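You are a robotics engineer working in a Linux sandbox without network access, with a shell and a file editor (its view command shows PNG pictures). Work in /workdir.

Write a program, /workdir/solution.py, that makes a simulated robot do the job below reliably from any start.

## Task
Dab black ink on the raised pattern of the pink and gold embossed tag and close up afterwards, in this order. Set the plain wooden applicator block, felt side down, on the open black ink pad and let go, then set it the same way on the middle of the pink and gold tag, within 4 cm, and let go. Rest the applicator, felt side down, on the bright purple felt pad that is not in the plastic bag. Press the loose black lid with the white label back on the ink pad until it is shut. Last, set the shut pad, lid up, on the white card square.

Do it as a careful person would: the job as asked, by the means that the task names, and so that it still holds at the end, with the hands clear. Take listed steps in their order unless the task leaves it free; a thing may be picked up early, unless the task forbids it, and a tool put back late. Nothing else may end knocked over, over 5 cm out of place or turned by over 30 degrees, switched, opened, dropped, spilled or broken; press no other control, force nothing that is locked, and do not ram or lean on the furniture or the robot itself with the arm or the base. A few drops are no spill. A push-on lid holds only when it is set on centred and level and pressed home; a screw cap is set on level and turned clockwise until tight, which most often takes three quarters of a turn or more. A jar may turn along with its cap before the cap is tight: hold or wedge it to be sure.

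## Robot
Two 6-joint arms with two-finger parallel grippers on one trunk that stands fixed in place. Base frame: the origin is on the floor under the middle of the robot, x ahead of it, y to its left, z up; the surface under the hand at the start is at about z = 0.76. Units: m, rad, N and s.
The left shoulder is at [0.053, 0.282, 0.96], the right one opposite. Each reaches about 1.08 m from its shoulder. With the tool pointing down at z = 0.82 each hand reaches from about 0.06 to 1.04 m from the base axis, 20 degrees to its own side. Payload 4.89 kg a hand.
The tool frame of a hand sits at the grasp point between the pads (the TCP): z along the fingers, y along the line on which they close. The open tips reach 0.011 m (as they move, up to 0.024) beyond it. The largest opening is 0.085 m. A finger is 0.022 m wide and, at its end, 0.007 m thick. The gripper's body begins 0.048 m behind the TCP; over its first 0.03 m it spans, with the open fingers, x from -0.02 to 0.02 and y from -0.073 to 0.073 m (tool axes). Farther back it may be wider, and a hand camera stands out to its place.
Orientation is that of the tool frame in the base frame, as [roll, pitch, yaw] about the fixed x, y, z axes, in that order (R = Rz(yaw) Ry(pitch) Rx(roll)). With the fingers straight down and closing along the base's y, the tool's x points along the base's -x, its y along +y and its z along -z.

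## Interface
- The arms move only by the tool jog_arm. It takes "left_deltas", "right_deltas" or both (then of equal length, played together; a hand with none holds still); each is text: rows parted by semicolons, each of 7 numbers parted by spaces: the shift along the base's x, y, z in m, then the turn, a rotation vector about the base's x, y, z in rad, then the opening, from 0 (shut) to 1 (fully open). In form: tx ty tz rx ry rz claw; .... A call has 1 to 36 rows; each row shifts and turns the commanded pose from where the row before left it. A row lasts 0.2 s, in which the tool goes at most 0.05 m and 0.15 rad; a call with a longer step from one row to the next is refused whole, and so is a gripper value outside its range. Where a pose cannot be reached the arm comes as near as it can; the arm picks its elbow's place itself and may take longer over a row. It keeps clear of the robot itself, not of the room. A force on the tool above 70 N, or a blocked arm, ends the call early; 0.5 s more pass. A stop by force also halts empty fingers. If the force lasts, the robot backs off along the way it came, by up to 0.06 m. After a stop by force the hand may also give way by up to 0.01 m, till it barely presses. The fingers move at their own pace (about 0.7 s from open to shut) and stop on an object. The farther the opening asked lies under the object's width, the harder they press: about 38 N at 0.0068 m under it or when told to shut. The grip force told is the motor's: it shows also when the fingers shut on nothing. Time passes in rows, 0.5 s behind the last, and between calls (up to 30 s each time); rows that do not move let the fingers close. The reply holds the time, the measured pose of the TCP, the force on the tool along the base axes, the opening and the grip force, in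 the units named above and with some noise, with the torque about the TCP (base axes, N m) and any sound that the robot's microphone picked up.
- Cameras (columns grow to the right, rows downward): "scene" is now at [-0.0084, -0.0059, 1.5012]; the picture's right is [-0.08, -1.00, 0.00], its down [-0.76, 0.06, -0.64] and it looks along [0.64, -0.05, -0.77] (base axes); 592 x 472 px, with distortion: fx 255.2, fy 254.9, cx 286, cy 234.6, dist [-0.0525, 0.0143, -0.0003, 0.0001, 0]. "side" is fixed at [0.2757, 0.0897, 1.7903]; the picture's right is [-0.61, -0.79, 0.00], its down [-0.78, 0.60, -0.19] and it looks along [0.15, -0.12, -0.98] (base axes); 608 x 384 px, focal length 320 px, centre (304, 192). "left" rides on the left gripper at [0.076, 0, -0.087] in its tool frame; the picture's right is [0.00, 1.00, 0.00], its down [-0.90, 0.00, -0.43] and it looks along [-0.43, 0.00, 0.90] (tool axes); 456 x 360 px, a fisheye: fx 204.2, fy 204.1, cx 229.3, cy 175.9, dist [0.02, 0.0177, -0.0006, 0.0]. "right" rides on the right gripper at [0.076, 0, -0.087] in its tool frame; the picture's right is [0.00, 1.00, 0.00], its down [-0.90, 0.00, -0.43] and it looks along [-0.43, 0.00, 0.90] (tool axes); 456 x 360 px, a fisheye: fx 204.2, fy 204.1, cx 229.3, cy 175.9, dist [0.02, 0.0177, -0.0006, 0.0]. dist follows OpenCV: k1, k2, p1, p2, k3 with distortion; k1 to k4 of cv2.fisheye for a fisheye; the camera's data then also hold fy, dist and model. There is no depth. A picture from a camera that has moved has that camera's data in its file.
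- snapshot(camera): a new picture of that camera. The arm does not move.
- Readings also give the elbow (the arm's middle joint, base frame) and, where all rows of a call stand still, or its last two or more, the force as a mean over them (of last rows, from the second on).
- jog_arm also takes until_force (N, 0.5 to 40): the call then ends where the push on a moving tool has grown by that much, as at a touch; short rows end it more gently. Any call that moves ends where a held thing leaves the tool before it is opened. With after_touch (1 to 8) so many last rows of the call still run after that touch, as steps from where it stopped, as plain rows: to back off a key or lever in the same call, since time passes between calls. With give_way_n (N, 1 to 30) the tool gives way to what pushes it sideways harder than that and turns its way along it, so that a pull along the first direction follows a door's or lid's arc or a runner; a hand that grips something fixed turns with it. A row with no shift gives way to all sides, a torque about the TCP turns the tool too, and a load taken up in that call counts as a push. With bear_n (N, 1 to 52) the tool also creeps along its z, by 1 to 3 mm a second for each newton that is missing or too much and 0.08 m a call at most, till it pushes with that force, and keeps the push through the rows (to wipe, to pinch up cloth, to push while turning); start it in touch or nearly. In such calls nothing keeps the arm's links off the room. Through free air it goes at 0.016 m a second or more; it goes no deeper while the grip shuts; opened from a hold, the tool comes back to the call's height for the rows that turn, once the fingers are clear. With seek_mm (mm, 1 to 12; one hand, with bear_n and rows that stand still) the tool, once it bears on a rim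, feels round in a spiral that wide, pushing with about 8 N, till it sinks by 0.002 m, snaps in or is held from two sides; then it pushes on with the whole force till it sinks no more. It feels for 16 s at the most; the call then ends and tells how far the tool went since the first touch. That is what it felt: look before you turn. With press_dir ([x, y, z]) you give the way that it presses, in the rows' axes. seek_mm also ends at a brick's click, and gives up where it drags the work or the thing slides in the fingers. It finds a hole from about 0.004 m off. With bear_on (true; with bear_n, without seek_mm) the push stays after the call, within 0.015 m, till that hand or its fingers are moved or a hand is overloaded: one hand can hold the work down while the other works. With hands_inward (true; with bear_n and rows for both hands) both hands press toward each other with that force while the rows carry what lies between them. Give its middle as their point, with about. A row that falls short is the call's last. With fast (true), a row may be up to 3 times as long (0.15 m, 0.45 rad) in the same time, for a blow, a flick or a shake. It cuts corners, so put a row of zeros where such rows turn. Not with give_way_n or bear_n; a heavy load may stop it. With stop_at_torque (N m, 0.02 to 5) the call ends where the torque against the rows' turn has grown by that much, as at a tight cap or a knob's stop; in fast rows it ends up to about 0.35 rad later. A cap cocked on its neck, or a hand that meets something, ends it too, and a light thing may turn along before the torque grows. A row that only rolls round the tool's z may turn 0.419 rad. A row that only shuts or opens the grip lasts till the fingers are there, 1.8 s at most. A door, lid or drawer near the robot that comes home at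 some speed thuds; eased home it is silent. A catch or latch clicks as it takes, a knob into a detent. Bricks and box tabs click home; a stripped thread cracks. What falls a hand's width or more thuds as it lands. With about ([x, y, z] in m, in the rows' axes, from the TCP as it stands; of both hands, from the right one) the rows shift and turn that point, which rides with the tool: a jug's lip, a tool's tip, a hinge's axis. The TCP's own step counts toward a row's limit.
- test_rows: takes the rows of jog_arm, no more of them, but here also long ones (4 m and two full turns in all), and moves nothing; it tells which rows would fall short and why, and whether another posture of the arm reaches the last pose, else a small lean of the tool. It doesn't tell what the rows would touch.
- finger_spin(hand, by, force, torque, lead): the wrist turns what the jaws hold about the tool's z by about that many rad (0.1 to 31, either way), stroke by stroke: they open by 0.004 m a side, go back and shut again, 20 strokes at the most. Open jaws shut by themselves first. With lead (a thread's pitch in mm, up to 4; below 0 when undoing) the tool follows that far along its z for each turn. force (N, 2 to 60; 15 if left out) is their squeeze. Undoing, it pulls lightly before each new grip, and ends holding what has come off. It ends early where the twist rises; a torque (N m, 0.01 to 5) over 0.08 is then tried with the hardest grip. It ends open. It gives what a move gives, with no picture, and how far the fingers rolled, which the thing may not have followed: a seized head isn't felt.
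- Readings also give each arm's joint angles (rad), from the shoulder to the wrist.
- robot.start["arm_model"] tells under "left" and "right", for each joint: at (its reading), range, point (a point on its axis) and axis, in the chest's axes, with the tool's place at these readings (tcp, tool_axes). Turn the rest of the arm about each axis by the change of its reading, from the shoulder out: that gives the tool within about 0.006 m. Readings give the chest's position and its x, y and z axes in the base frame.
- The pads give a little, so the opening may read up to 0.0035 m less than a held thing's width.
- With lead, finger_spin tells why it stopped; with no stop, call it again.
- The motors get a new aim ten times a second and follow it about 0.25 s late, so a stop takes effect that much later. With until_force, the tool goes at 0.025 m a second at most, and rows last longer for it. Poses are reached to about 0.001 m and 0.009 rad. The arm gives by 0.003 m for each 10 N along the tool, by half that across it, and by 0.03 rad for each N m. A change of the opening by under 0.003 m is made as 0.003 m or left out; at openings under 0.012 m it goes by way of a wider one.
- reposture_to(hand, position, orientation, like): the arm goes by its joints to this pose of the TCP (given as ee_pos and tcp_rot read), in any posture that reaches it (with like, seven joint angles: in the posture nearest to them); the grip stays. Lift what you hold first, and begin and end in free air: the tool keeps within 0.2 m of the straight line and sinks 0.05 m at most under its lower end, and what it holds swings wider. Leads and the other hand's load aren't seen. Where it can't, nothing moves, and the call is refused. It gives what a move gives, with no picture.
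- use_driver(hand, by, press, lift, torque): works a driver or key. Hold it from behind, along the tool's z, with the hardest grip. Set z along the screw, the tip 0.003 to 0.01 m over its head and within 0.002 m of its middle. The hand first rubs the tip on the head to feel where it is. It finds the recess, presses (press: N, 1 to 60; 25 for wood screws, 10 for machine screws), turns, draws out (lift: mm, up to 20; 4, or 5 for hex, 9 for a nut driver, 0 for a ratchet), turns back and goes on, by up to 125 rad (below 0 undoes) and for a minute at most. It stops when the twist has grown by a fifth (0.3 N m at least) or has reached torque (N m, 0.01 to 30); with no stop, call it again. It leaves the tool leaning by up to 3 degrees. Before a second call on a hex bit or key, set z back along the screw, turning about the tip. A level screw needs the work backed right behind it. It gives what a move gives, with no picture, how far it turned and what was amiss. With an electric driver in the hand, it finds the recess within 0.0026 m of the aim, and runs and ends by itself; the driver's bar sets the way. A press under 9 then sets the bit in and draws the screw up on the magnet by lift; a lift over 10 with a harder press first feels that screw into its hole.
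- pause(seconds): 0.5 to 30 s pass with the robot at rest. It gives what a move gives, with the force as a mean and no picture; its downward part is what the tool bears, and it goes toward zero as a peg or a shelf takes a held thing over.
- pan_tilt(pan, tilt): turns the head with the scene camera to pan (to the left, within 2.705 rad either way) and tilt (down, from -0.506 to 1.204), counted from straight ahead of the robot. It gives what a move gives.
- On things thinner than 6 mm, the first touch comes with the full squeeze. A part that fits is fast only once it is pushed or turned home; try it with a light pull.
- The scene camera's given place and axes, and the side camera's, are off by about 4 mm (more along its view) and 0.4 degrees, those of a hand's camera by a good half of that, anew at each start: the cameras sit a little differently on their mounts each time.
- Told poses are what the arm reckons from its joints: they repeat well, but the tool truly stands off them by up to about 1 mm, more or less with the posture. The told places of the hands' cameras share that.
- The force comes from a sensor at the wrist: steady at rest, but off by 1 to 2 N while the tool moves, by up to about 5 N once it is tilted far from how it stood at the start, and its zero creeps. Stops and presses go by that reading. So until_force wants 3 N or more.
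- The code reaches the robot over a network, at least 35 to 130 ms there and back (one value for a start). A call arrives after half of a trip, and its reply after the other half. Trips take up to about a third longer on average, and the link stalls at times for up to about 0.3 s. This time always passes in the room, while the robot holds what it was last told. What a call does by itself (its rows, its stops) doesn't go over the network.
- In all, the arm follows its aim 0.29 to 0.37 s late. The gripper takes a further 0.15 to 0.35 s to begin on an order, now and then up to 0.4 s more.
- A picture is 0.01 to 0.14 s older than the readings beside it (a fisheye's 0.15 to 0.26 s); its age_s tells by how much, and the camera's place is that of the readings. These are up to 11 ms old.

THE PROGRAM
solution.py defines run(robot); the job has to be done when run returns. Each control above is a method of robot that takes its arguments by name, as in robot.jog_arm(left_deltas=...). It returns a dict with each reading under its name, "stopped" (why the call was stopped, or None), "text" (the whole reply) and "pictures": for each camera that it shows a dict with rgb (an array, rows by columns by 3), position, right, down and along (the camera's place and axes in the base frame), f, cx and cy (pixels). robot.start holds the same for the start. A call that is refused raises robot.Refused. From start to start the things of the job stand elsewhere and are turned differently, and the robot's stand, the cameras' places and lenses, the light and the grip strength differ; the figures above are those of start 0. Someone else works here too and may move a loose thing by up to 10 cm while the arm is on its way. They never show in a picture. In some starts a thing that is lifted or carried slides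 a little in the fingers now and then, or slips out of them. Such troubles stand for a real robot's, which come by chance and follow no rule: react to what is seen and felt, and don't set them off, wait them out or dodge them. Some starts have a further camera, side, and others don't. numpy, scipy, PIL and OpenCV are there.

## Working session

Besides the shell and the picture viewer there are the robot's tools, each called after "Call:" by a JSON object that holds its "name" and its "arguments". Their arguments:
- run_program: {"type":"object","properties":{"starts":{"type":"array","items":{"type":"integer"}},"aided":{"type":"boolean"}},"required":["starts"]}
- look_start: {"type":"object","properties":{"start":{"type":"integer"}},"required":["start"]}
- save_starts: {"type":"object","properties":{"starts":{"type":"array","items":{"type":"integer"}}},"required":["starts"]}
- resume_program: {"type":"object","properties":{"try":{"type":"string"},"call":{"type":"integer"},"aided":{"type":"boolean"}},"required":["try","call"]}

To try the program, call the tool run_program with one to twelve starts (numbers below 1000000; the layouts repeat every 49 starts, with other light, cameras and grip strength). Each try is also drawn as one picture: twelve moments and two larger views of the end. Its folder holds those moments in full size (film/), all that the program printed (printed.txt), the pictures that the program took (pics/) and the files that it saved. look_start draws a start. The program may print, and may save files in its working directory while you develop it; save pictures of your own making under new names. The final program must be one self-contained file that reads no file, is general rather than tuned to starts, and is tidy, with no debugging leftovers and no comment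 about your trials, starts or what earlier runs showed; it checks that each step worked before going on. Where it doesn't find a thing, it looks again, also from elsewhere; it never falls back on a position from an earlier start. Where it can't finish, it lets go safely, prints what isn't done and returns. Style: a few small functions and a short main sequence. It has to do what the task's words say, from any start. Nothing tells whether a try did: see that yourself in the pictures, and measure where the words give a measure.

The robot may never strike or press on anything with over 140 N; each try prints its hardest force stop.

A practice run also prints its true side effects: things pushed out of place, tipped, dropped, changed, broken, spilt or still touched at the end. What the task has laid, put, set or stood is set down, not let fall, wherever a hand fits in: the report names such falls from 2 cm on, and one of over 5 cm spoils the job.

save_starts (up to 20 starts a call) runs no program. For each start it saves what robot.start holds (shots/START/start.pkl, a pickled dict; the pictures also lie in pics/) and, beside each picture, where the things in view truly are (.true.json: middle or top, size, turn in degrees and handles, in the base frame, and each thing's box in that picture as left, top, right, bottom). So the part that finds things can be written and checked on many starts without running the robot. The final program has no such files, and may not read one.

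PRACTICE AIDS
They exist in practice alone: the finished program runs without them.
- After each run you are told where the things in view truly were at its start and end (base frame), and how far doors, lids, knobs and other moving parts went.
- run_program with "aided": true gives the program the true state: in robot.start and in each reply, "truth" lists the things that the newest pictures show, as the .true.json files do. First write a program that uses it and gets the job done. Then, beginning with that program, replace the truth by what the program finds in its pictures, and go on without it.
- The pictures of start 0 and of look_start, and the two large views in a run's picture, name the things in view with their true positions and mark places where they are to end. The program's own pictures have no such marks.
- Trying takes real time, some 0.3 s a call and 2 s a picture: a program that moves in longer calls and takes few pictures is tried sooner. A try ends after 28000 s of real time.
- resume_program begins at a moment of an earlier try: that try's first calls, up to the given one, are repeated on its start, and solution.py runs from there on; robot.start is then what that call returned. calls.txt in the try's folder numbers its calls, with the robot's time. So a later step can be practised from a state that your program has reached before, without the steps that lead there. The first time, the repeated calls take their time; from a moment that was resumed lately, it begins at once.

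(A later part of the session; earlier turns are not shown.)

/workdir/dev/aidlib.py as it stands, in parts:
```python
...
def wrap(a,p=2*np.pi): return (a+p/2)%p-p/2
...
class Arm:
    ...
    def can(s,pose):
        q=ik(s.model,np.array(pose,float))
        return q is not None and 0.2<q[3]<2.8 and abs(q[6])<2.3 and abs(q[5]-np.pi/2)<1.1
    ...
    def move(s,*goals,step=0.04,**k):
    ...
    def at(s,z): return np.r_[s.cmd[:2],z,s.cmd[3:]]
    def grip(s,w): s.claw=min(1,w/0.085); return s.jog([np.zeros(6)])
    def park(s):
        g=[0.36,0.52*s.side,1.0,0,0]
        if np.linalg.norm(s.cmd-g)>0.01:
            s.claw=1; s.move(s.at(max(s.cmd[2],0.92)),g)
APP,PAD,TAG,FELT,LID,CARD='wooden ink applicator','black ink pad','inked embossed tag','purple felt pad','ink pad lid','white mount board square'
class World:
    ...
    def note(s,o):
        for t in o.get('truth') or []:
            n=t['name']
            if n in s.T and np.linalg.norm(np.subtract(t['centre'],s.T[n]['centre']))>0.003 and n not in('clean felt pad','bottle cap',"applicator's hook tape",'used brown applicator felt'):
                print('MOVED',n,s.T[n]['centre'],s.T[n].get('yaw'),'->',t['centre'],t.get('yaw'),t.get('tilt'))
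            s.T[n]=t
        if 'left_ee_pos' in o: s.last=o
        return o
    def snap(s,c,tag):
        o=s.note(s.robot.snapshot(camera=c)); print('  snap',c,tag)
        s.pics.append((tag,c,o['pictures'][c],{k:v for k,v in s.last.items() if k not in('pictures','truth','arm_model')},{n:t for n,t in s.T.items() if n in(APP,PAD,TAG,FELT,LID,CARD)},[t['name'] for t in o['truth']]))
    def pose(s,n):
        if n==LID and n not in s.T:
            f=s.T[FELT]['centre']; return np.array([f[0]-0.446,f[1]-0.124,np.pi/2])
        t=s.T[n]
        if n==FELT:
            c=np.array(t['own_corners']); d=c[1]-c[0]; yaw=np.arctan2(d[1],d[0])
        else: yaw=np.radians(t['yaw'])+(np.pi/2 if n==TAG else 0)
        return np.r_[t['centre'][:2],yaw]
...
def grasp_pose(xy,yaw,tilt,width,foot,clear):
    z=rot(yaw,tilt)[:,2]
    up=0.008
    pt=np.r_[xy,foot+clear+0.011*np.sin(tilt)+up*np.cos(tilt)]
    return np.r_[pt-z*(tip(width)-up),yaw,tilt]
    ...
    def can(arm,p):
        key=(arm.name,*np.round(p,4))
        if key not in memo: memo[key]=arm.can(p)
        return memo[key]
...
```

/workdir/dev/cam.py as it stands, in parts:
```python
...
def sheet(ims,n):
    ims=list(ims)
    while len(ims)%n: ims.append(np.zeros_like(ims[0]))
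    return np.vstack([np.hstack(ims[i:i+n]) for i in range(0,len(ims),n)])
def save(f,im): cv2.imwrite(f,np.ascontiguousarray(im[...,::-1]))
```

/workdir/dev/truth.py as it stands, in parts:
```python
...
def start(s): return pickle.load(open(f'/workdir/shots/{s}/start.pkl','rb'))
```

Call:
{"name": "run_program", "arguments": {"starts": [2,12,13], "aided": true}}

```text
start 2: the program ran to its end; ended at 59 s after 32 calls; force stops 0; side effects: none; picture: runs/015_start2/film.png
truly, at the start (base frame, m): wooden ink applicator middle [0.702, 0.139, 0.773], turned 78.0 degrees; black ink pad middle [0.613, -0.16, 0.768], turned -141.0 degrees; inked embossed tag middle [0.31, 0.179, 0.761], turned -153.0 degrees; purple felt pad middle [0.866, 0.124, 0.761], its own corners [[0.841, 0.131, 0.761], [0.866, 0.103, 0.761], [0.886, 0.113, 0.761], [0.868, 0.147, 0.761]], 100% lying open; white mount board square middle [0.447, -0.208, 0.761], turned -172.0 degrees; press lever middle [0.818, -0.385, 0.997], turned to -0.0 degrees (shut 0.0, open 80.0); upper die middle [0.762, -0.385, 0.848], slid to -0.0 (shut 0.0, open 0.038); fluted lid middle [0.621, 0.339, 0.78], turned -120.0 degrees; embossing powder jar middle [0.621, 0.339, 0.771], turned -120.0 degrees; embossing press middle [0.77, -0.385, 0.837], turned -90.0 degrees; stained craft sheet middle [0.698, 0.125, 0.761], its own corners [[0.552, 0.226, 0.76], [0.566, 0.006, 0.76], [0.844, 0.024, 0.76], [0.83, 0.244, 0.76]], 100% lying open; ink pad lid middle [0.42, 0.0, 0.766], turned -90.0 degrees; smooth foil tag middle [0.78, -0.211, 0.761], turned -94.0 degrees; green felt pad middle [0.744, 0.335, 0.77], its own corners [[0.723, 0.345, 0.766], [0.739, 0.313, 0.771], [0.764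, 0.323, 0.774], [0.751, 0.357, 0.77]], 100% lying open; speckled grey felt pad middle [0.776, 0.245, 0.762], its own corners [[0.753, 0.261, 0.761], [0.754, 0.232, 0.762], [0.798, 0.23, 0.762], [0.798, 0.258, 0.761]], 100% lying open; clean felt pad middle [0.745, 0.327, 0.763], its own corners [[0.735, 0.348, 0.762], [0.721, 0.326, 0.764], [0.755, 0.307, 0.765], [0.77, 0.328, 0.762]], 100% lying open
truly, at the end (base frame, m): wooden ink applicator middle [0.703, -0.029, 0.77], turned 78.0 degrees; black ink pad middle [0.613, -0.16, 0.768], turned -141.0 degrees; inked embossed tag middle [0.31, 0.179, 0.761], turned -153.0 degrees; purple felt pad middle [0.866, 0.124, 0.761], its own corners [[0.841, 0.131, 0.761], [0.866, 0.103, 0.761], [0.886, 0.113, 0.761], [0.868, 0.147, 0.761]], 100% lying open; white mount board square middle [0.447, -0.208, 0.761], turned -172.0 degrees; fluted lid middle [0.621, 0.339, 0.78], turned -120.0 degrees; embossing powder jar middle [0.621, 0.339, 0.771], turned -120.0 degrees; foil tape roll middle [0.706, 0.397, 0.768], turned -90.0 degrees; upper die middle [0.762, -0.385, 0.848], slid to -0.0 (shut 0.0, open 0.038)
truly, parts that move: press lever turns from 0 (shut) to 80 (open) degrees: -0 at the start, -0 to -0 on the way, -0 at the end; upper die slides from 0 (shut) to 38 (open) mm: -0 at the start, -0 to -0 on the way, -0 at the end
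press 0.763 [0.698, 0.125] app 0.763 0 [-0.1, 6.7] None
pin 0.763 [0.696, 0.125] app 0.763 0 [0.4, 0.4] None
0.010 0.763 [0.697, 0.125] app 0.763 0 [1.3, 0.8] None
0.030 0.763 [0.697, 0.125] app 0.763 0 [0.9, 0.1] None
0.060 0.763 [0.697, 0.125] app 0.763 0 [0.9, -0.2] None
0.169 0.763 [0.697, 0.125] app 0.763 0 [0.8, 0.1] None
up 0.763 [0.697, 0.125] app 0.794 0 [-0.4, -0.7] None
down 0.764 [0.697, 0.126] app 0.76 0 [0.5, -0.5] None

start 12: the program ran to its end; ended at 52 s after 31 calls; force stops 0; side effects: none; picture: runs/015_start12/film.png
truly, at the start (base frame, m): wooden ink applicator middle [0.712, 0.058, 0.773], turned 109.0 degrees; black ink pad middle [0.576, -0.125, 0.768], turned -9.0 degrees; inked embossed tag middle [0.406, 0.248, 0.761], turned -135.0 degrees; purple felt pad middle [0.866, 0.124, 0.761], its own corners [[0.841, 0.131, 0.761], [0.866, 0.103, 0.761], [0.886, 0.113, 0.761], [0.868, 0.147, 0.761]], 100% lying open; white mount board square middle [0.362, -0.278, 0.761], turned 68.0 degrees; upper die middle [0.762, -0.385, 0.848], slid to -0.0 (shut 0.0, open 0.038); press lever middle [0.818, -0.385, 0.997], turned to -0.0 degrees (shut 0.0, open 80.0); smooth foil tag middle [0.78, -0.211, 0.761], turned -94.0 degrees; embossing press middle [0.77, -0.385, 0.837], turned -90.0 degrees; embossed silver tag middle [0.755, -0.099, 0.761], turned -82.0 degrees; fluted lid middle [0.621, 0.339, 0.78], turned -120.0 degrees; embossing powder jar middle [0.621, 0.339, 0.771], turned -120.0 degrees; stained craft sheet middle [0.698, 0.125, 0.761], its own corners [[0.552, 0.226, 0.76], [0.566, 0.006, 0.76], [0.844, 0.024, 0.76], [0.83, 0.244, 0.76]], 100% lying open; ink pad lid middle [0.42, 0.0, 0.766], turned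 -90.0 degrees; heat tool switch middle [0.985, -0.205, 0.811], slid to 0.0 (shut 0.0, open 0.01); heat tool middle [0.985, -0.188, 0.784], turned -90.0 degrees
truly, at the end (base frame, m): wooden ink applicator middle [0.713, -0.03, 0.77], turned 109.0 degrees; black ink pad middle [0.576, -0.125, 0.768], turned -9.0 degrees; inked embossed tag middle [0.406, 0.248, 0.761], turned -135.0 degrees; purple felt pad middle [0.866, 0.124, 0.761], its own corners [[0.841, 0.131, 0.761], [0.866, 0.103, 0.761], [0.886, 0.113, 0.761], [0.868, 0.147, 0.761]], 100% lying open; white mount board square middle [0.362, -0.278, 0.761], turned 68.0 degrees; fluted lid middle [0.621, 0.339, 0.78], turned -120.0 degrees; embossing powder jar middle [0.621, 0.339, 0.771], turned -120.0 degrees; foil tape roll middle [0.706, 0.397, 0.768], turned -90.0 degrees; upper die middle [0.762, -0.385, 0.848], slid to -0.0 (shut 0.0, open 0.038)
truly, parts that move: upper die slides from 0 (shut) to 38 (open) mm: -0 at the start, -0 to -0 on the way, -0 at the end; press lever turns from 0 (shut) to 80 (open) degrees: -0 at the start, -0 to -0 on the way, -0 at the end; heat tool switch slides from 0 (shut) to 10 (open) mm: 0 at the start, 0 to 0 on the way, 0 at the end
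press 0.763 [0.699, 0.125] app 0.763 0 [-0.5, 3.8] None
pin 0.763 [0.699, 0.125] app 0.763 0 [0.5, -0.3] None
0.010 0.763 [0.699, 0.125] app 0.763 0 [0.8, 0.2] None
0.030 0.763 [0.699, 0.125] app 0.763 0 [0.4, 0.1] None
0.060 0.763 [0.699, 0.125] app 0.763 0 [0.4, 0.0] None
0.088 0.764 [0.699, 0.125] app 0.763 0 [0.9, 0.0] None
up 0.764 [0.699, 0.125] app 0.794 0 [0.5, -0.7] None
down 0.764 [0.698, 0.125] app 0.76 0 [0.4, -0.8] None

start 13: the program ran to its end; ended at 51 s after 31 calls; force stops 0; side effects: none; picture: runs/015_start13/film.png
truly, at the start (base frame, m): wooden ink applicator middle [0.744, 0.057, 0.773], turned -67.0 degrees; black ink pad middle [0.672, -0.196, 0.768], turned -74.0 degrees; inked embossed tag middle [0.427, 0.297, 0.761], turned 174.0 degrees; purple felt pad middle [0.916, 0.124, 0.761], its own corners [[0.891, 0.131, 0.761], [0.916, 0.103, 0.761], [0.936, 0.113, 0.761], [0.918, 0.147, 0.761]], 100% lying open; white mount board square middle [0.386, -0.27, 0.761], turned 99.0 degrees; fluted lid middle [0.671, 0.339, 0.78], turned -120.0 degrees; upper die middle [0.812, -0.385, 0.848], slid to -0.0 (shut 0.0, open 0.038); press lever middle [0.868, -0.385, 0.997], turned to -0.0 degrees (shut 0.0, open 80.0); smooth foil tag middle [0.83, -0.211, 0.761], turned -94.0 degrees; embossing powder jar middle [0.671, 0.339, 0.771], turned -120.0 degrees; embossed silver tag middle [0.805, -0.099, 0.761], turned -82.0 degrees; embossing press middle [0.82, -0.385, 0.837], turned -90.0 degrees; green felt pad middle [0.794, 0.335, 0.77], its own corners [[0.773, 0.345, 0.766], [0.789, 0.313, 0.771], [0.814, 0.323, 0.774], [0.801, 0.357, 0.77]], 100% lying open; tan felt pad middle [0.79, 0.337, 0.767], its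 own corners [[0.772, 0.353, 0.763], [0.784, 0.316, 0.768], [0.807, 0.323, 0.771], [0.799, 0.359, 0.766]], 100% lying open; stained craft sheet middle [0.748, 0.125, 0.76], its own corners [[0.602, 0.226, 0.76], [0.616, 0.006, 0.76], [0.894, 0.024, 0.76], [0.88, 0.244, 0.76]], 100% lying open; foil tape roll middle [0.756, 0.397, 0.768], turned -90.0 degrees
truly, at the end (base frame, m): wooden ink applicator middle [0.744, -0.031, 0.77], turned -67.0 degrees; black ink pad middle [0.672, -0.196, 0.768], turned -74.0 degrees; inked embossed tag middle [0.427, 0.297, 0.761], turned 174.0 degrees; purple felt pad middle [0.916, 0.124, 0.761], its own corners [[0.891, 0.131, 0.761], [0.916, 0.103, 0.761], [0.936, 0.113, 0.761], [0.918, 0.147, 0.761]], 100% lying open; white mount board square middle [0.386, -0.27, 0.761], turned 99.0 degrees; fluted lid middle [0.671, 0.339, 0.78], turned -120.0 degrees; embossing powder jar middle [0.671, 0.339, 0.771], turned -120.0 degrees
truly, parts that move: upper die slides from 0 (shut) to 38 (open) mm: -0 at the start, -0 to -0 on the way, -0 at the end; press lever turns from 0 (shut) to 80 (open) degrees: -0 at the start, -0 to -0 on the way, -0 at the end
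press 0.763 [0.748, 0.125] app 0.763 0 [0.8, 3.9] None
pin 0.763 [0.748, 0.125] app 0.763 0 [1.5, 0.3] None
0.010 0.763 [0.748, 0.125] app 0.763 0 [0.1, 0.5] None
0.030 0.763 [0.748, 0.125] app 0.763 0 [1.4, 0.3] None
0.060 0.763 [0.748, 0.125] app 0.763 0 [1.1, 0.4] None
0.087 0.764 [0.748, 0.125] app 0.763 0 [1.9, -0.1] None
up 0.764 [0.748, 0.125] app 0.795 0 [1.0, 0.0] None
down 0.764 [0.748, 0.125] app 0.76 0 [1.1, 1.1] None
```

```bash
cd /workdir && sed -n 3,16p runs/013_start2/log.txt | cut -c1-150; echo; sed -n 3,16p runs/013_start12/log.txt | cut -c1-150; python3 - <<'EOF'
import sys,pickle; sys.path.insert(0,'/workdir/dev')
from cam import *
ims=[]
for r,tags in (('008_start2',('0.02','0.05','0.14')),('009_start2',('0.04','0.03','e'))):
    P=pickle.load(open(f'/workdir/runs/{r}/pics.pkl','rb'))
    print([(e[0],e[1]) for e in P])
P=pickle.load(open(f'/workdir/runs/008_start2/pics.pkl','rb'))
sel=[e for e in P if e[1]!='scene']
ims=[e[2]['rgb'] for e in sel[1::2]][:3]
P=pickle.load(open(f'/workdir/runs/009_start2/pics.pkl','rb'))
ims+=[e[2]['rgb'] for e in P if e[0]=='e']
P=pickle.load(open(f'/workdir/runs/009_start47/pics.pkl','rb'))
ims+=[e[2]['rgb'] for e in P if e[0]=='e'][:1]
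save('/workdir/dev/v.png',sheet(ims,3))
EOF
```

```text
  snap scene s
  l 15 {} -> 11.1 [0.698, 0.2216, 0.7982] [-64.9  34.3] [0.4, -1.5, 0.2] 0.0 26.2 []
  l 12 {'until_force': 4} -> 13.7 [0.6981, 0.2218, 0.7861] [-64.9  34.3] [-0.1, -1.5, 0.8] 0.0 26.3 ['stopped in row 10 (left hand): the force on the 
  l 2 {} -> 14.9 [0.6981, 0.2218, 0.786] [-65.   34.4] [-1.6, -1.7, 6.9] 0.0 26.0 []
  r 21 {} -> 19.8 [0.7017, 0.1393, 0.8108] [78.1 -0. ] [-0.2, 1.1, 0.5] 0.0531 0.1 []
  r 3 {} -> 21.2 [0.7014, 0.1391, 0.791] [78.1 -0. ] [0.0, 0.6, 0.4] 0.0531 0.0 []
  r 1 {} -> 23.3 [0.7017, 0.1391, 0.7913] [78.1  0.1] [0.1, 0.5, 0.3] 0.036 32.3 []
  snap scene grip
MOVED wooden ink applicator [0.702, 0.139, 0.773] 78.0 -> [0.702, 0.139, 0.778] 78.0 0
  r 6 {} -> 25.4 [0.7015, 0.139, 0.796] [78.1  0.1] [-0.2, 0.4, -0.3] 0.036 32.5 []
  snap scene up5
MOVED wooden ink applicator [0.702, 0.139, 0.778] 78.0 -> [0.702, 0.134, 0.778] 78.0 0
  r 11 {} -> 28.5 [0.702, 0.1339, 0.7962] [78.1  0.1] [0.6, 0.7, 0.1] 0.036 33.0 []
  snap scene 0.005

  snap scene s
  l 17 {} -> 11.5 [0.7086, 0.1424, 0.7986] [-65.1  34.4] [-0.8, 0.4, 0.4] 0.0 21.2 []
  l 12 {'until_force': 4} -> 14.0 [0.7085, 0.1426, 0.787] [-65.   34.4] [-0.2, 1.4, 1.7] 0.0 21.0 ['stopped in row 9 (left hand): the force on the too
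  l 2 {} -> 15.2 [0.7085, 0.1426, 0.7868] [-65.1  34.6] [-1.6, 1.4, 7.4] 0.0 20.8 []
  OFF [ 0.70809294  0.14137871  0.784      -1.13446401  0.6       ] [ 0.7085      0.1426      0.7868     -1.13568812  0.604     ]
  r 20 {} -> 19.9 [0.713, 0.0577, 0.8113] [1.09e+02 1.00e-01] [0.4, 0.4, -0.3] 0.0532 0.1 []
  r 3 {} -> 21.3 [0.7126, 0.0574, 0.7911] [1.089e+02 1.000e-01] [0.4, 0.2, 0.3] 0.0532 0.0 []
  r 1 {} -> 23.3 [0.713, 0.0574, 0.7911] [1.089e+02 1.000e-01] [0.4, -0.3, 2.1] 0.036 25.5 []
  snap scene grip
MOVED wooden ink applicator [0.713, 0.058, 0.773] 109.0 -> [0.713, 0.058, 0.778] 109.0 0
  r 6 {} -> 25.4 [0.7128, 0.0575, 0.7955] [1.089e+02 1.000e-01] [0.2, -0.1, -0.5] 0.036 25.4 []
  snap scene up5
MOVED wooden ink applicator [0.713, 0.058, 0.778] 109.0 -> [0.713, 0.053, 0.777] 109.0 0
  r 10 {} -> 28.2 [0.7131, 0.053, 0.7954] [1.089e+02 1.000e-01] [0.3, 0.7, -0.7] 0.036 25.4 []
[('s', 'scene'), ('0', 'right'), ('0.01', 'right'), ('0.02', 'right'), ('0.035', 'right'), ('0.05', 'right'), ('0.07', 'right'), ('0.1', 'right'), ('0.14', 'right')]
[('s', 'scene'), ('0', 'scene'), ('0.01', 'scene'), ('0.02', 'scene'), ('0.03', 'scene'), ('0.04', 'scene'), ('0.01', 'scene'), ('0.02', 'scene'), ('0.03', 'scene'), ('0.05', 'scene'), ('0.07', 'scene'), ('0.1', 'scene'), ('0.14', 'scene'), ('e', 'left'), ('e', 'right')]
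```

View /workdir/dev/v.png

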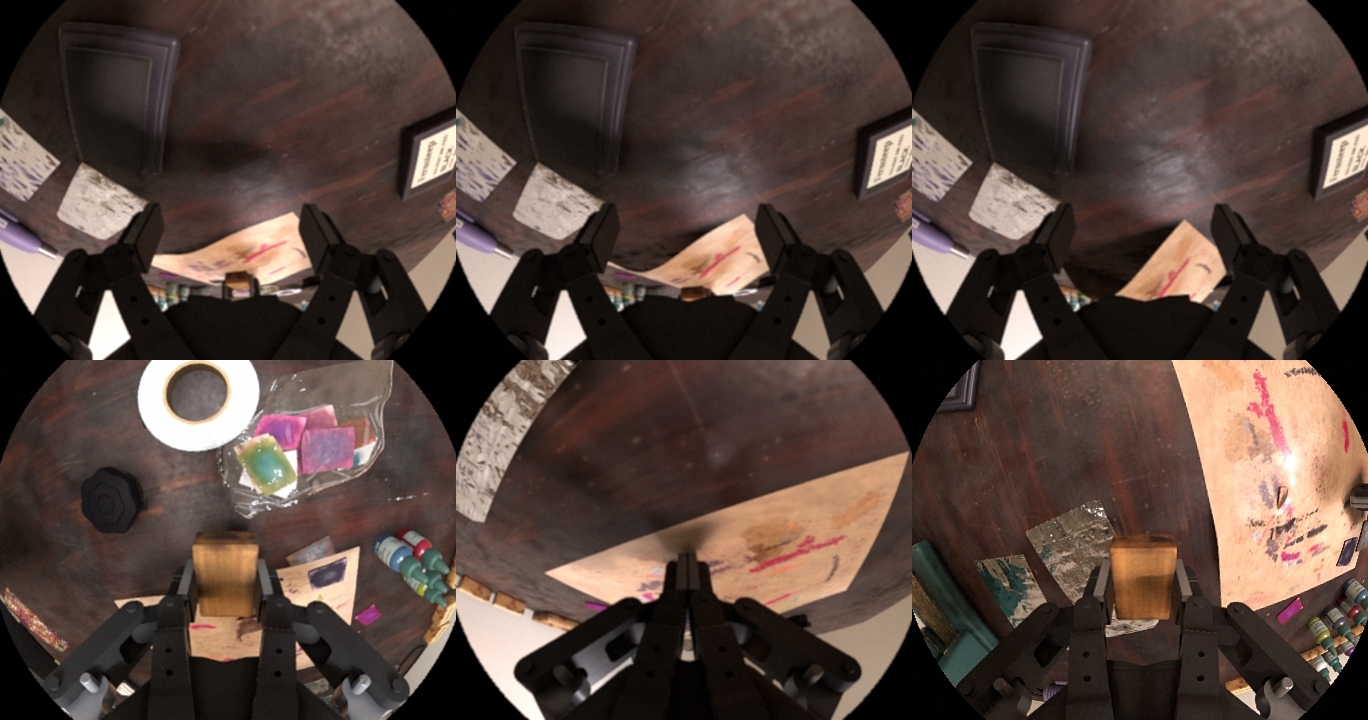

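```bash
cd /workdir && tail -4 runs/013_start2/calls.txt | cut -c1-100; tail -3 runs/010_start47/calls.txt | cut -c1-100; cat > dev/exp_down.py <<'EOF'

def run(robot):
    log=open('log.txt','w'); say=print
    globals()['print']=lambda *a,**k: say(*a,file=log,flush=True)
    o=robot.pause(seconds=0.5); robot.start.update({k:v for k,v in o.items() if k!='pictures'})
    robot.start.setdefault('arm_model',{'left':None,'right':None})
    w=World(robot); L,R=w.arms; lift=R; lift.claw=0
    lift.move(lift.at(0.78),step=0.004,until_force=3.5); lift.grip(0.05); lift.move(lift.at(0.86)); w.snap('right','d'); say(w.T[APP]['foot_top_z'])
    L.claw=0; L.move(L.at(0.9)); L.park(); R.park()
EOF
cat dev/aidlib.py dev/exp_down.py > solution.py
```

```text
17 29.8 s snapshot
18 31.0 s jog_arm
19 34.7 s jog_arm
20 36.6 s pan_tilt
34 41.9 s snapshot
35 42.0 s snapshot
36 42.1 s snapshot
```

Call:
{"name": "resume_program", "arguments": {"try": "013_start2", "call": 17, "aided": true}}

```text
start 2: the program ran to its end; ended at 45 s after 8 calls; force stops 0; side effects: none; picture: runs/016_start2/film.png
truly, at the start (base frame, m): wooden ink applicator middle [0.702, 0.139, 0.773], turned 78.0 degrees; black ink pad middle [0.613, -0.16, 0.768], turned -141.0 degrees; inked embossed tag middle [0.31, 0.179, 0.761], turned -153.0 degrees; purple felt pad middle [0.866, 0.124, 0.761], its own corners [[0.841, 0.131, 0.761], [0.866, 0.103, 0.761], [0.886, 0.113, 0.761], [0.868, 0.147, 0.761]], 100% lying open; white mount board square middle [0.447, -0.208, 0.761], turned -172.0 degrees; press lever middle [0.818, -0.385, 0.997], turned to -0.0 degrees (shut 0.0, open 80.0); upper die middle [0.762, -0.385, 0.848], slid to -0.0 (shut 0.0, open 0.038); fluted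 lid middle [0.621, 0.339, 0.78], turned -120.0 degrees; embossing powder jar middle [0.621, 0.339, 0.771], turned -120.0 degrees; embossing press middle [0.77, -0.385, 0.837], turned -90.0 degrees; stained craft sheet middle [0.698, 0.125, 0.761], its own corners [[0.552, 0.226, 0.76], [0.566, 0.006, 0.76], [0.844, 0.024, 0.76], [0.83, 0.244, 0.76]], 100% lying open; ink pad lid middle [0.42, 0.0, 0.766], turned -90.0 degrees; smooth foil tag middle [0.78, -0.211, 0.761], turned -94.0 degrees; green felt pad middle [0.744, 0.335, 0.77], its own corners [[0.723, 0.345, 0.766], [0.739, 0.313, 0.771], [0.764, 0.323, 0.774], [0.751, 0.357, 0.77]], 100% lying open; speckled grey felt pad middle [0.776, 0.245, 0.762], its own corners [[0.753, 0.261, 0.761], [0.754, 0.232, 0.762], [0.798, 0.23, 0.762], [0.798, 0.258, 0.761]], 100% lying open; clean felt pad middle [0.745, 0.327, 0.763], its own corners [[0.735, 0.348, 0.762], [0.721, 0.326, 0.764], [0.755, 0.307, 0.765], [0.77, 0.328, 0.762]], 100% lying open
truly, at the end (base frame, m): wooden ink applicator middle [0.702, 0.134, 0.77], turned 78.0 degrees; black ink pad middle [0.613, -0.16, 0.768], turned -141.0 degrees; inked embossed tag middle [0.31, 0.179, 0.761], turned -153.0 degrees; purple felt pad middle [0.867, 0.125, 0.761], its own corners [[0.842, 0.133, 0.762], [0.866, 0.103, 0.761], [0.886, 0.113, 0.761], [0.869, 0.147, 0.761]], 100% lying open; white mount board square middle [0.447, -0.208, 0.761], turned -172.0 degrees; fluted lid middle [0.621, 0.339, 0.78], turned -120.0 degrees; embossing powder jar middle [0.621, 0.339, 0.771], turned -120.0 degrees; foil tape roll middle [0.706, 0.397, 0.768], turned -90.0 degrees
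truly, parts that move: press lever turns from 0 (shut) to 80 (open) degrees: -0 at the start, -0 to -0 on the way, -0 at the end; upper die slides from 0 (shut) to 38 (open) mm: -0 at the start, -0 to -0 on the way, -0 at the end
[0.76, 0.781]
```

```bash
cd /workdir && cat > dev/exp_wipe.py <<'EOF'

def run(robot):
    log=open('log.txt','w'); say=print
    globals()['print']=lambda *a,**k: say(*a,file=log,flush=True)
    w=World(robot)
    for a in w.arms: a.park()
    w.note(robot.pan_tilt(pan=0.0,tilt=0.85)); w.snap('scene','s')
    def sh(tag):
        w.snap('scene',tag)
        t=w.T.get('stained craft sheet'); a=w.T[APP]; say(tag,t['top_z'],t['centre'][:2],'app',a['foot_top_z'][0],a['tilt'],w.last[lift.name+'_wrist_force'][1:],w.last[pin.name+'_wrist_force'][2],w.T.get('used brown applicator felt',{}).get('centre')); return t['top_z']
    L,R=w.arms; p=w.pose(APP)
    f=w.T[FELT]['centre']; dx,dy=f[0]-0.866,f[1]-0.124
    if p[1]-dy>0.15: lift,pin=L,R
    else: lift,pin=R,L
    q=p[:2]+[0,0.075*pin.side]
    yaw=wrap(p[2]+0.6*lift.side,np.pi)-0.6*lift.side
    for t in np.arange(0,0.7,0.09):
        a=grasp_pose(p[:2],yaw,t,0.036,0.76,0.008)
        if lift.can(a): break
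    g=grasp_pose(q,-pin.side*np.radians(65),0.6,0.0,0.76,0.0)
    pin.claw=0; pin.move(np.r_[g[:2],0.88,g[3:]],g+[0,0,.012,0,0]); pin.move(g-[0,0,.01,0,0],step=0.002,until_force=4)
    pin.move(pin.at(pin.cmd[2]-0.005),step=0.002)
    lift.claw=0.62; lift.move(np.r_[a[:2],0.88,a[3:]],a+[0,0,.02,0,0]); lift.move(a,step=0.01); lift.grip(0)
    lift.move(lift.at(a[2]-0.004),step=0.001); sh('press')
    b=lift.cmd.copy(); D=p[1]-dy-0.015+0.045
    for d in (0.01,0.03,0.06,D):
        lift.move(b+[0,d*lift.side,0,0,0],step=0.003); sh('%.3f'%d)
    lift.move(lift.at(0.82)); sh('up')
    pin.move(pin.at(0.86)); pin.park()
    lift.move(lift.at(0.78),step=0.004,until_force=3.5); lift.grip(0.05); lift.move(lift.at(0.86)); lift.park(); sh('down'); robot.pan_tilt(pan=0.0,tilt=-0.4)
EOF
cat dev/aidlib.py dev/exp_wipe.py > solution.py
```

```text
(no output)
```

Call:
{"name": "run_program", "arguments": {"starts": [2,12], "aided": true}}

```text
start 2: the program ran to its end; ended at 59 s after 31 calls; force stops 0; side effects: none; picture: runs/017_start2/film.png
truly, at the start (base frame, m): wooden ink applicator middle [0.702, 0.139, 0.773], turned 78.0 degrees; black ink pad middle [0.613, -0.16, 0.768], turned -141.0 degrees; inked embossed tag middle [0.31, 0.179, 0.761], turned -153.0 degrees; purple felt pad middle [0.866, 0.124, 0.761], its own corners [[0.841, 0.131, 0.761], [0.866, 0.103, 0.761], [0.886, 0.113, 0.761], [0.868, 0.147, 0.761]], 100% lying open; white mount board square middle [0.447, -0.208, 0.761], turned -172.0 degrees; press lever middle [0.818, -0.385, 0.997], turned to -0.0 degrees (shut 0.0, open 80.0); upper die middle [0.762, -0.385, 0.848], slid to -0.0 (shut 0.0, open 0.038); fluted lid middle [0.621, 0.339, 0.78], turned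 -120.0 degrees; embossing powder jar middle [0.621, 0.339, 0.771], turned -120.0 degrees; embossing press middle [0.77, -0.385, 0.837], turned -90.0 degrees; stained craft sheet middle [0.698, 0.125, 0.761], its own corners [[0.552, 0.226, 0.76], [0.566, 0.006, 0.76], [0.844, 0.024, 0.76], [0.83, 0.244, 0.76]], 100% lying open; ink pad lid middle [0.42, 0.0, 0.766], turned -90.0 degrees; smooth foil tag middle [0.78, -0.211, 0.761], turned -94.0 degrees; green felt pad middle [0.744, 0.335, 0.77], its own corners [[0.723, 0.345, 0.766], [0.739, 0.313, 0.771], [0.764, 0.323, 0.774], [0.751, 0.357, 0.77]], 100% lying open; speckled grey felt pad middle [0.776, 0.245, 0.762], its own corners [[0.753, 0.261, 0.761], [0.754, 0.232, 0.762], [0.798, 0.23, 0.762], [0.798, 0.258, 0.761]], 100% lying open; clean felt pad middle [0.745, 0.327, 0.763], its own corners [[0.735, 0.348, 0.762], [0.721, 0.326, 0.764], [0.755, 0.307, 0.765], [0.77, 0.328, 0.762]], 100% lying open
truly, at the end (base frame, m): wooden ink applicator middle [0.702, -0.028, 0.77], turned 78.0 degrees; black ink pad middle [0.613, -0.16, 0.768], turned -141.0 degrees; inked embossed tag middle [0.31, 0.179, 0.761], turned -153.0 degrees; purple felt pad middle [0.879, 0.148, 0.762], its own corners [[0.864, 0.17, 0.761], [0.865, 0.132, 0.763], [0.886, 0.127, 0.762], [0.894, 0.165, 0.761]], 100% lying open; white mount board square middle [0.447, -0.208, 0.761], turned -172.0 degrees; fluted lid middle [0.621, 0.339, 0.78], turned -120.0 degrees; embossing powder jar middle [0.621, 0.339, 0.771], turned -120.0 degrees; foil tape roll middle [0.706, 0.397, 0.768], turned -90.0 degrees
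truly, parts that move: press lever turns from 0 (shut) to 80 (open) degrees: -0 at the start, -0 to -0 on the way, -0 at the end; upper die slides from 0 (shut) to 38 (open) mm: -0 at the start, -0 to -0 on the way, -0 at the end
press 0.767 [0.7, 0.125] app 0.762 1 [0.6, 7.0] 10.4 None
0.010 0.765 [0.701, 0.122] app 0.762 1 [15.8, 6.6] 11.2 None
0.030 0.766 [0.702, 0.12] app 0.762 1 [4.1, 8.1] 8.7 None
0.060 0.767 [0.704, 0.12] app 0.761 1 [3.6, 6.4] 10.4 None
0.169 0.77 [0.73, 0.124] app 0.76 0 [1.9, 3.8] 10.5 None
up 0.768 [0.73, 0.125] app 0.791 0 [0.2, -0.8] 10.2 None
down 0.769 [0.73, 0.126] app 0.76 0 [0.3, -0.5] -0.1 None

start 12: the program ran to its end; ended at 53 s after 30 calls; force stops 0; side effects: none; picture: runs/017_start12/film.png
truly, at the start (base frame, m): wooden ink applicator middle [0.712, 0.058, 0.773], turned 109.0 degrees; black ink pad middle [0.576, -0.125, 0.768], turned -9.0 degrees; inked embossed tag middle [0.406, 0.248, 0.761], turned -135.0 degrees; purple felt pad middle [0.866, 0.124, 0.761], its own corners [[0.841, 0.131, 0.761], [0.866, 0.103, 0.761], [0.886, 0.113, 0.761], [0.868, 0.147, 0.761]], 100% lying open; white mount board square middle [0.362, -0.278, 0.761], turned 68.0 degrees; upper die middle [0.762, -0.385, 0.848], slid to -0.0 (shut 0.0, open 0.038); press lever middle [0.818, -0.385, 0.997], turned to -0.0 degrees (shut 0.0, open 80.0); smooth foil tag middle [0.78, -0.211, 0.761], turned -94.0 degrees; embossing press middle [0.77, -0.385, 0.837], turned -90.0 degrees; embossed silver tag middle [0.755, -0.099, 0.761], turned -82.0 degrees; fluted lid middle [0.621, 0.339, 0.78], turned -120.0 degrees; embossing powder jar middle [0.621, 0.339, 0.771], turned -120.0 degrees; stained craft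 sheet middle [0.698, 0.125, 0.761], its own corners [[0.552, 0.226, 0.76], [0.566, 0.006, 0.76], [0.844, 0.024, 0.76], [0.83, 0.244, 0.76]], 100% lying open; ink pad lid middle [0.42, 0.0, 0.766], turned -90.0 degrees; heat tool switch middle [0.985, -0.205, 0.811], slid to 0.0 (shut 0.0, open 0.01); heat tool middle [0.985, -0.188, 0.784], turned -90.0 degrees
truly, at the end (base frame, m): wooden ink applicator middle [0.712, -0.03, 0.77], turned 109.0 degrees; black ink pad middle [0.576, -0.125, 0.768], turned -9.0 degrees; inked embossed tag middle [0.406, 0.248, 0.761], turned -135.0 degrees; purple felt pad middle [0.866, 0.124, 0.761], its own corners [[0.841, 0.131, 0.761], [0.866, 0.103, 0.761], [0.886, 0.113, 0.761], [0.868, 0.147, 0.761]], 100% lying open; white mount board square middle [0.362, -0.278, 0.761], turned 68.0 degrees; fluted lid middle [0.621, 0.339, 0.78], turned -120.0 degrees; embossing powder jar middle [0.621, 0.339, 0.771], turned -120.0 degrees; foil tape roll middle [0.706, 0.397, 0.768], turned -90.0 degrees
truly, parts that move: upper die slides from 0 (shut) to 38 (open) mm: -0 at the start, -0 to -0 on the way, -0 at the end; press lever turns from 0 (shut) to 80 (open) degrees: -0 at the start, -0 to -0 on the way, -0 at the end; heat tool switch slides from 0 (shut) to 10 (open) mm: 0 at the start, 0 to 0 on the way, 0 at the end
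press 0.764 [0.699, 0.125] app 0.763 0 [-1.0, 8.7] 10.7 None
0.010 0.764 [0.699, 0.122] app 0.763 0 [8.0, 6.5] 9.7 None
0.030 0.766 [0.699, 0.121] app 0.763 0 [4.0, 10.2] 10.7 None
0.060 0.767 [0.699, 0.12] app 0.762 0 [1.9, 4.8] 10.2 None
0.088 0.77 [0.699, 0.122] app 0.76 0 [1.3, 2.2] 11.2 None
up 0.77 [0.699, 0.122] app 0.791 0 [0.1, -0.7] 11.1 None
down 0.769 [0.699, 0.123] app 0.76 0 [0.2, -0.3] 0.4 None
```

```bash
cd /workdir && cat > dev/exp_felt.py <<'EOF'

def run(robot):
    log=open('log.txt','w'); say=print
    globals()['print']=lambda *a,**k: say(*a,file=log,flush=True)
    w=World(robot)
    for a in w.arms: a.park()
    w.note(robot.pan_tilt(pan=0.0,tilt=0.85)); w.snap('scene','s')
    L,R=w.arms; p=w.pose(APP); arm=R; FE='used brown applicator felt'
    yaw=wrap(p[2]+0.6*arm.side,np.pi)-0.6*arm.side
    a=grasp_pose(p[:2],yaw,0,0.036,0.76,0.008)
    arm.claw=0.62; arm.move(np.r_[a[:2],0.88,a[3:]],a+[0,0,.02,0,0]); arm.move(a,step=0.01); arm.grip(0)
    def check(tag):
        b=arm.cmd.copy(); w.T.pop(FE,None)
        arm.move(arm.at(a[2]+0.06)); w.snap('right','c'); w.snap('scene','c'); t=w.T.get(FE); say(tag,t and (t['centre'],t['yaw'],t['tilt']),w.T[APP]['centre'])
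        return t if t and t['centre'][2]<0.77 else None
    off=None
    for F in (1,3,6,12,20):
        arm.move(arm.at(a[2]+0.003)); arm.move(arm.at(a[2]-F/2400),step=0.002); f0=w.last['right_wrist_force']
        arm.move(arm.cmd+[0.015,0,0,0,0],step=0.003); f1=w.last['right_wrist_force']
        off=check('slide %s %s'%(f0,f1))
        if off: break
    if off:
        for F in (1,3,6,12,25):
            arm.move(np.r_[off['centre'][:2],a[2]+0.004,a[3:]]); arm.move(arm.at(a[2]-F/2400),step=0.002); o=w.last
            off=check('press %s %s'%(o['right_wrist_force'],'heard' in o['text']))
            if not off: break
    arm.move(arm.at(a[2]+0.001)); arm.grip(0.05); arm.move(arm.at(0.86)); arm.park()
EOF
cat dev/aidlib.py dev/exp_felt.py > solution.py
```

```text
(no output)
```

Call:
{"name": "run_program", "arguments": {"starts": [18], "aided": true}}

```text
start 18: the program ran to its end; ended at 49 s after 41 calls; force stops 0; side effects: silver tag was pushed out of place; picture: runs/018_start18/film.png
truly, at the start (base frame, m): wooden ink applicator middle [0.641, -0.096, 0.773], turned -173.0 degrees; black ink pad middle [0.528, -0.112, 0.768], turned -32.0 degrees; inked embossed tag middle [0.419, 0.369, 0.761], turned 5.0 degrees; purple felt pad middle [0.866, 0.174, 0.761], its own corners [[0.841, 0.181, 0.761], [0.866, 0.153, 0.761], [0.886, 0.163, 0.761], [0.868, 0.197, 0.761]], 100% lying open; white mount board square middle [0.322, -0.096, 0.761], turned -71.0 degrees; fluted lid middle [0.621, 0.389, 0.78], turned -120.0 degrees; embossing powder jar middle [0.621, 0.389, 0.771], turned -120.0 degrees; stained craft sheet middle [0.698, 0.175, 0.76], its own corners [[0.552, 0.276, 0.76], [0.566, 0.056, 0.76], [0.844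, 0.074, 0.76], [0.83, 0.294, 0.76]], 100% lying open; green felt pad middle [0.744, 0.385, 0.77], its own corners [[0.723, 0.395, 0.766], [0.739, 0.363, 0.771], [0.764, 0.373, 0.774], [0.751, 0.407, 0.77]], 100% lying open; speckled grey felt pad middle [0.776, 0.295, 0.762], its own corners [[0.753, 0.311, 0.761], [0.754, 0.282, 0.762], [0.798, 0.28, 0.762], [0.798, 0.308, 0.761]], 100% lying open; clean felt pad middle [0.745, 0.377, 0.763], its own corners [[0.735, 0.398, 0.762], [0.721, 0.376, 0.764], [0.755, 0.357, 0.765], [0.77, 0.378, 0.762]], 100% lying open; clean felt pad middle [0.752, 0.379, 0.767], its own corners [[0.742, 0.393, 0.764], [0.739, 0.364, 0.766], [0.762, 0.364, 0.769], [0.767, 0.394, 0.769]], 100% lying open; black felt pad middle [0.794, 0.258, 0.762], its own corners [[0.775, 0.273, 0.762], [0.775, 0.245, 0.762], [0.811, 0.242, 0.762], [0.817, 0.272, 0.762]], 100% lying open; foil tape roll middle [0.706, 0.447, 0.768], turned -90.0 degrees; magenta felt pad middle [0.757, 0.409, 0.765], its own corners [[0.748, 0.422, 0.762], [0.735, 0.402, 0.762], [0.767, 0.394, 0.767], [0.779, 0.417, 0.768]], 100% lying open; press lever middle [0.818, -0.335, 0.997], turned to -0.0 degrees (shut 0.0, open 80.0)
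truly, at the end (base frame, m): wooden ink applicator middle [0.715, -0.096, 0.774], turned -173.0 degrees; black ink pad middle [0.528, -0.112, 0.768], turned -32.0 degrees; inked embossed tag middle [0.419, 0.369, 0.761], turned 5.0 degrees; purple felt pad middle [0.866, 0.174, 0.761], its own corners [[0.841, 0.181, 0.761], [0.866, 0.153, 0.761], [0.886, 0.163, 0.761], [0.868, 0.197, 0.761]], 100% lying open; white mount board square middle [0.322, -0.096, 0.761], turned -71.0 degrees; fluted lid middle [0.621, 0.389, 0.78], turned -120.0 degrees; embossing powder jar middle [0.621, 0.389, 0.771], turned -120.0 degrees; foil tape roll middle [0.706, 0.447, 0.768], turned -90.0 degrees
truly, parts that move: press lever turns from 0 (shut) to 80 (open) degrees: -0 at the start, -0 to -0 on the way, -0 at the end; upper die slides from 0 (shut) to 38 (open) mm: -0 at the start, -0 to -0 on the way, -0 at the end; heat tool switch slides from 0 (shut) to 10 (open) mm: 0 at the start, 0 to 0 on the way, 0 at the end
slide [0.0, 0.1, 0.3] [-0.6, 0.2, 0.1] None [0.656, -0.096, 0.833]
slide [-1.1, -0.9, 3.5] [-2.4, -0.1, 4.2] None [0.671, -0.096, 0.834]
slide [-1.5, -0.5, 6.3] [-3.5, -0.2, 6.7] None [0.686, -0.096, 0.833]
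slide [-3.9, -1.5, 11.1] [-4.4, -0.2, 11.0] None [0.701, -0.095, 0.833]
slide [-2.3, -2.0, 16.2] [-4.3, -0.7, 14.8] None [0.716, -0.096, 0.835]
```

```bash
cd /workdir && cat > dev/exp_fine.py <<'EOF'

def run(robot):
    log=open('log.txt','w'); say=print
    globals()['print']=lambda *a,**k: say(*a,file=log,flush=True)
    w=World(robot)
    for a in w.arms: a.park()
    w.note(robot.pan_tilt(pan=0.0,tilt=0.85)); w.snap('scene','s')
    def sh(tag):
        w.note(robot.pause(seconds=0.6)); F=w.last[lift.name+'_wrist_force']; M=w.last[lift.name+'_moment']; G=w.last[pin.name+'_wrist_force']
        w.snap('scene',tag)
        t=w.T.get('stained craft sheet'); a=w.T[APP]; say(tag,t['top_z'],a['foot_top_z'][0],F,G[1:]); return t['top_z']
    L,R=w.arms; p=w.pose(APP)
    lift,pin=R,L
    q=p[:2]+[0,0.085*pin.side]
    yaw=wrap(p[2]+0.6*lift.side,np.pi)-0.6*lift.side
    a=grasp_pose(p[:2],yaw,0,0.036,0.76,0.008)
    g=grasp_pose(q,-pin.side*np.radians(65),0.6,0.0,0.76,0.0)
    lift.claw=0.55; lift.move(np.r_[a[:2],0.88,a[3:]],a+[0,0,.02,0,0]); lift.move(a,step=0.01); lift.grip(0); sh('grip')
    lift.move(lift.at(a[2]+0.015),step=0.002); sh('up')
    pin.claw=0; pin.move(np.r_[g[:2],0.88,g[3:]],g+[0,0,.025,0,0]); pin.move(g-[0,0,.01,0,0],step=0.002,until_force=4)
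    pin.move(pin.at(pin.cmd[2]-0.003),step=0.002); sh('pin')
    b=lift.cmd.copy()
    for d in list(range(2,21,2))+list(range(25,101,5)):
        lift.move(b+[0,d*0.001*lift.side,0,0,0],step=0.0005)
        if sh(str(d))<0.772: break
    lift.move(lift.at(0.83)); lift.move(lift.cmd-[0,0.1,0,0,0]); sh('away')
    pin.move(pin.at(0.86)); pin.park(); lift.move(np.r_[0.68,-0.025,0.83,lift.cmd[3:]])
    lift.move(lift.at(0.78),step=0.004,until_force=3.5); lift.grip(0.05); lift.move(lift.at(0.86)); lift.park(); sh('down'); robot.pan_tilt(pan=0.0,tilt=-0.4)
EOF
cat dev/aidlib.py dev/exp_fine.py > solution.py
```

```text
(no output)
```

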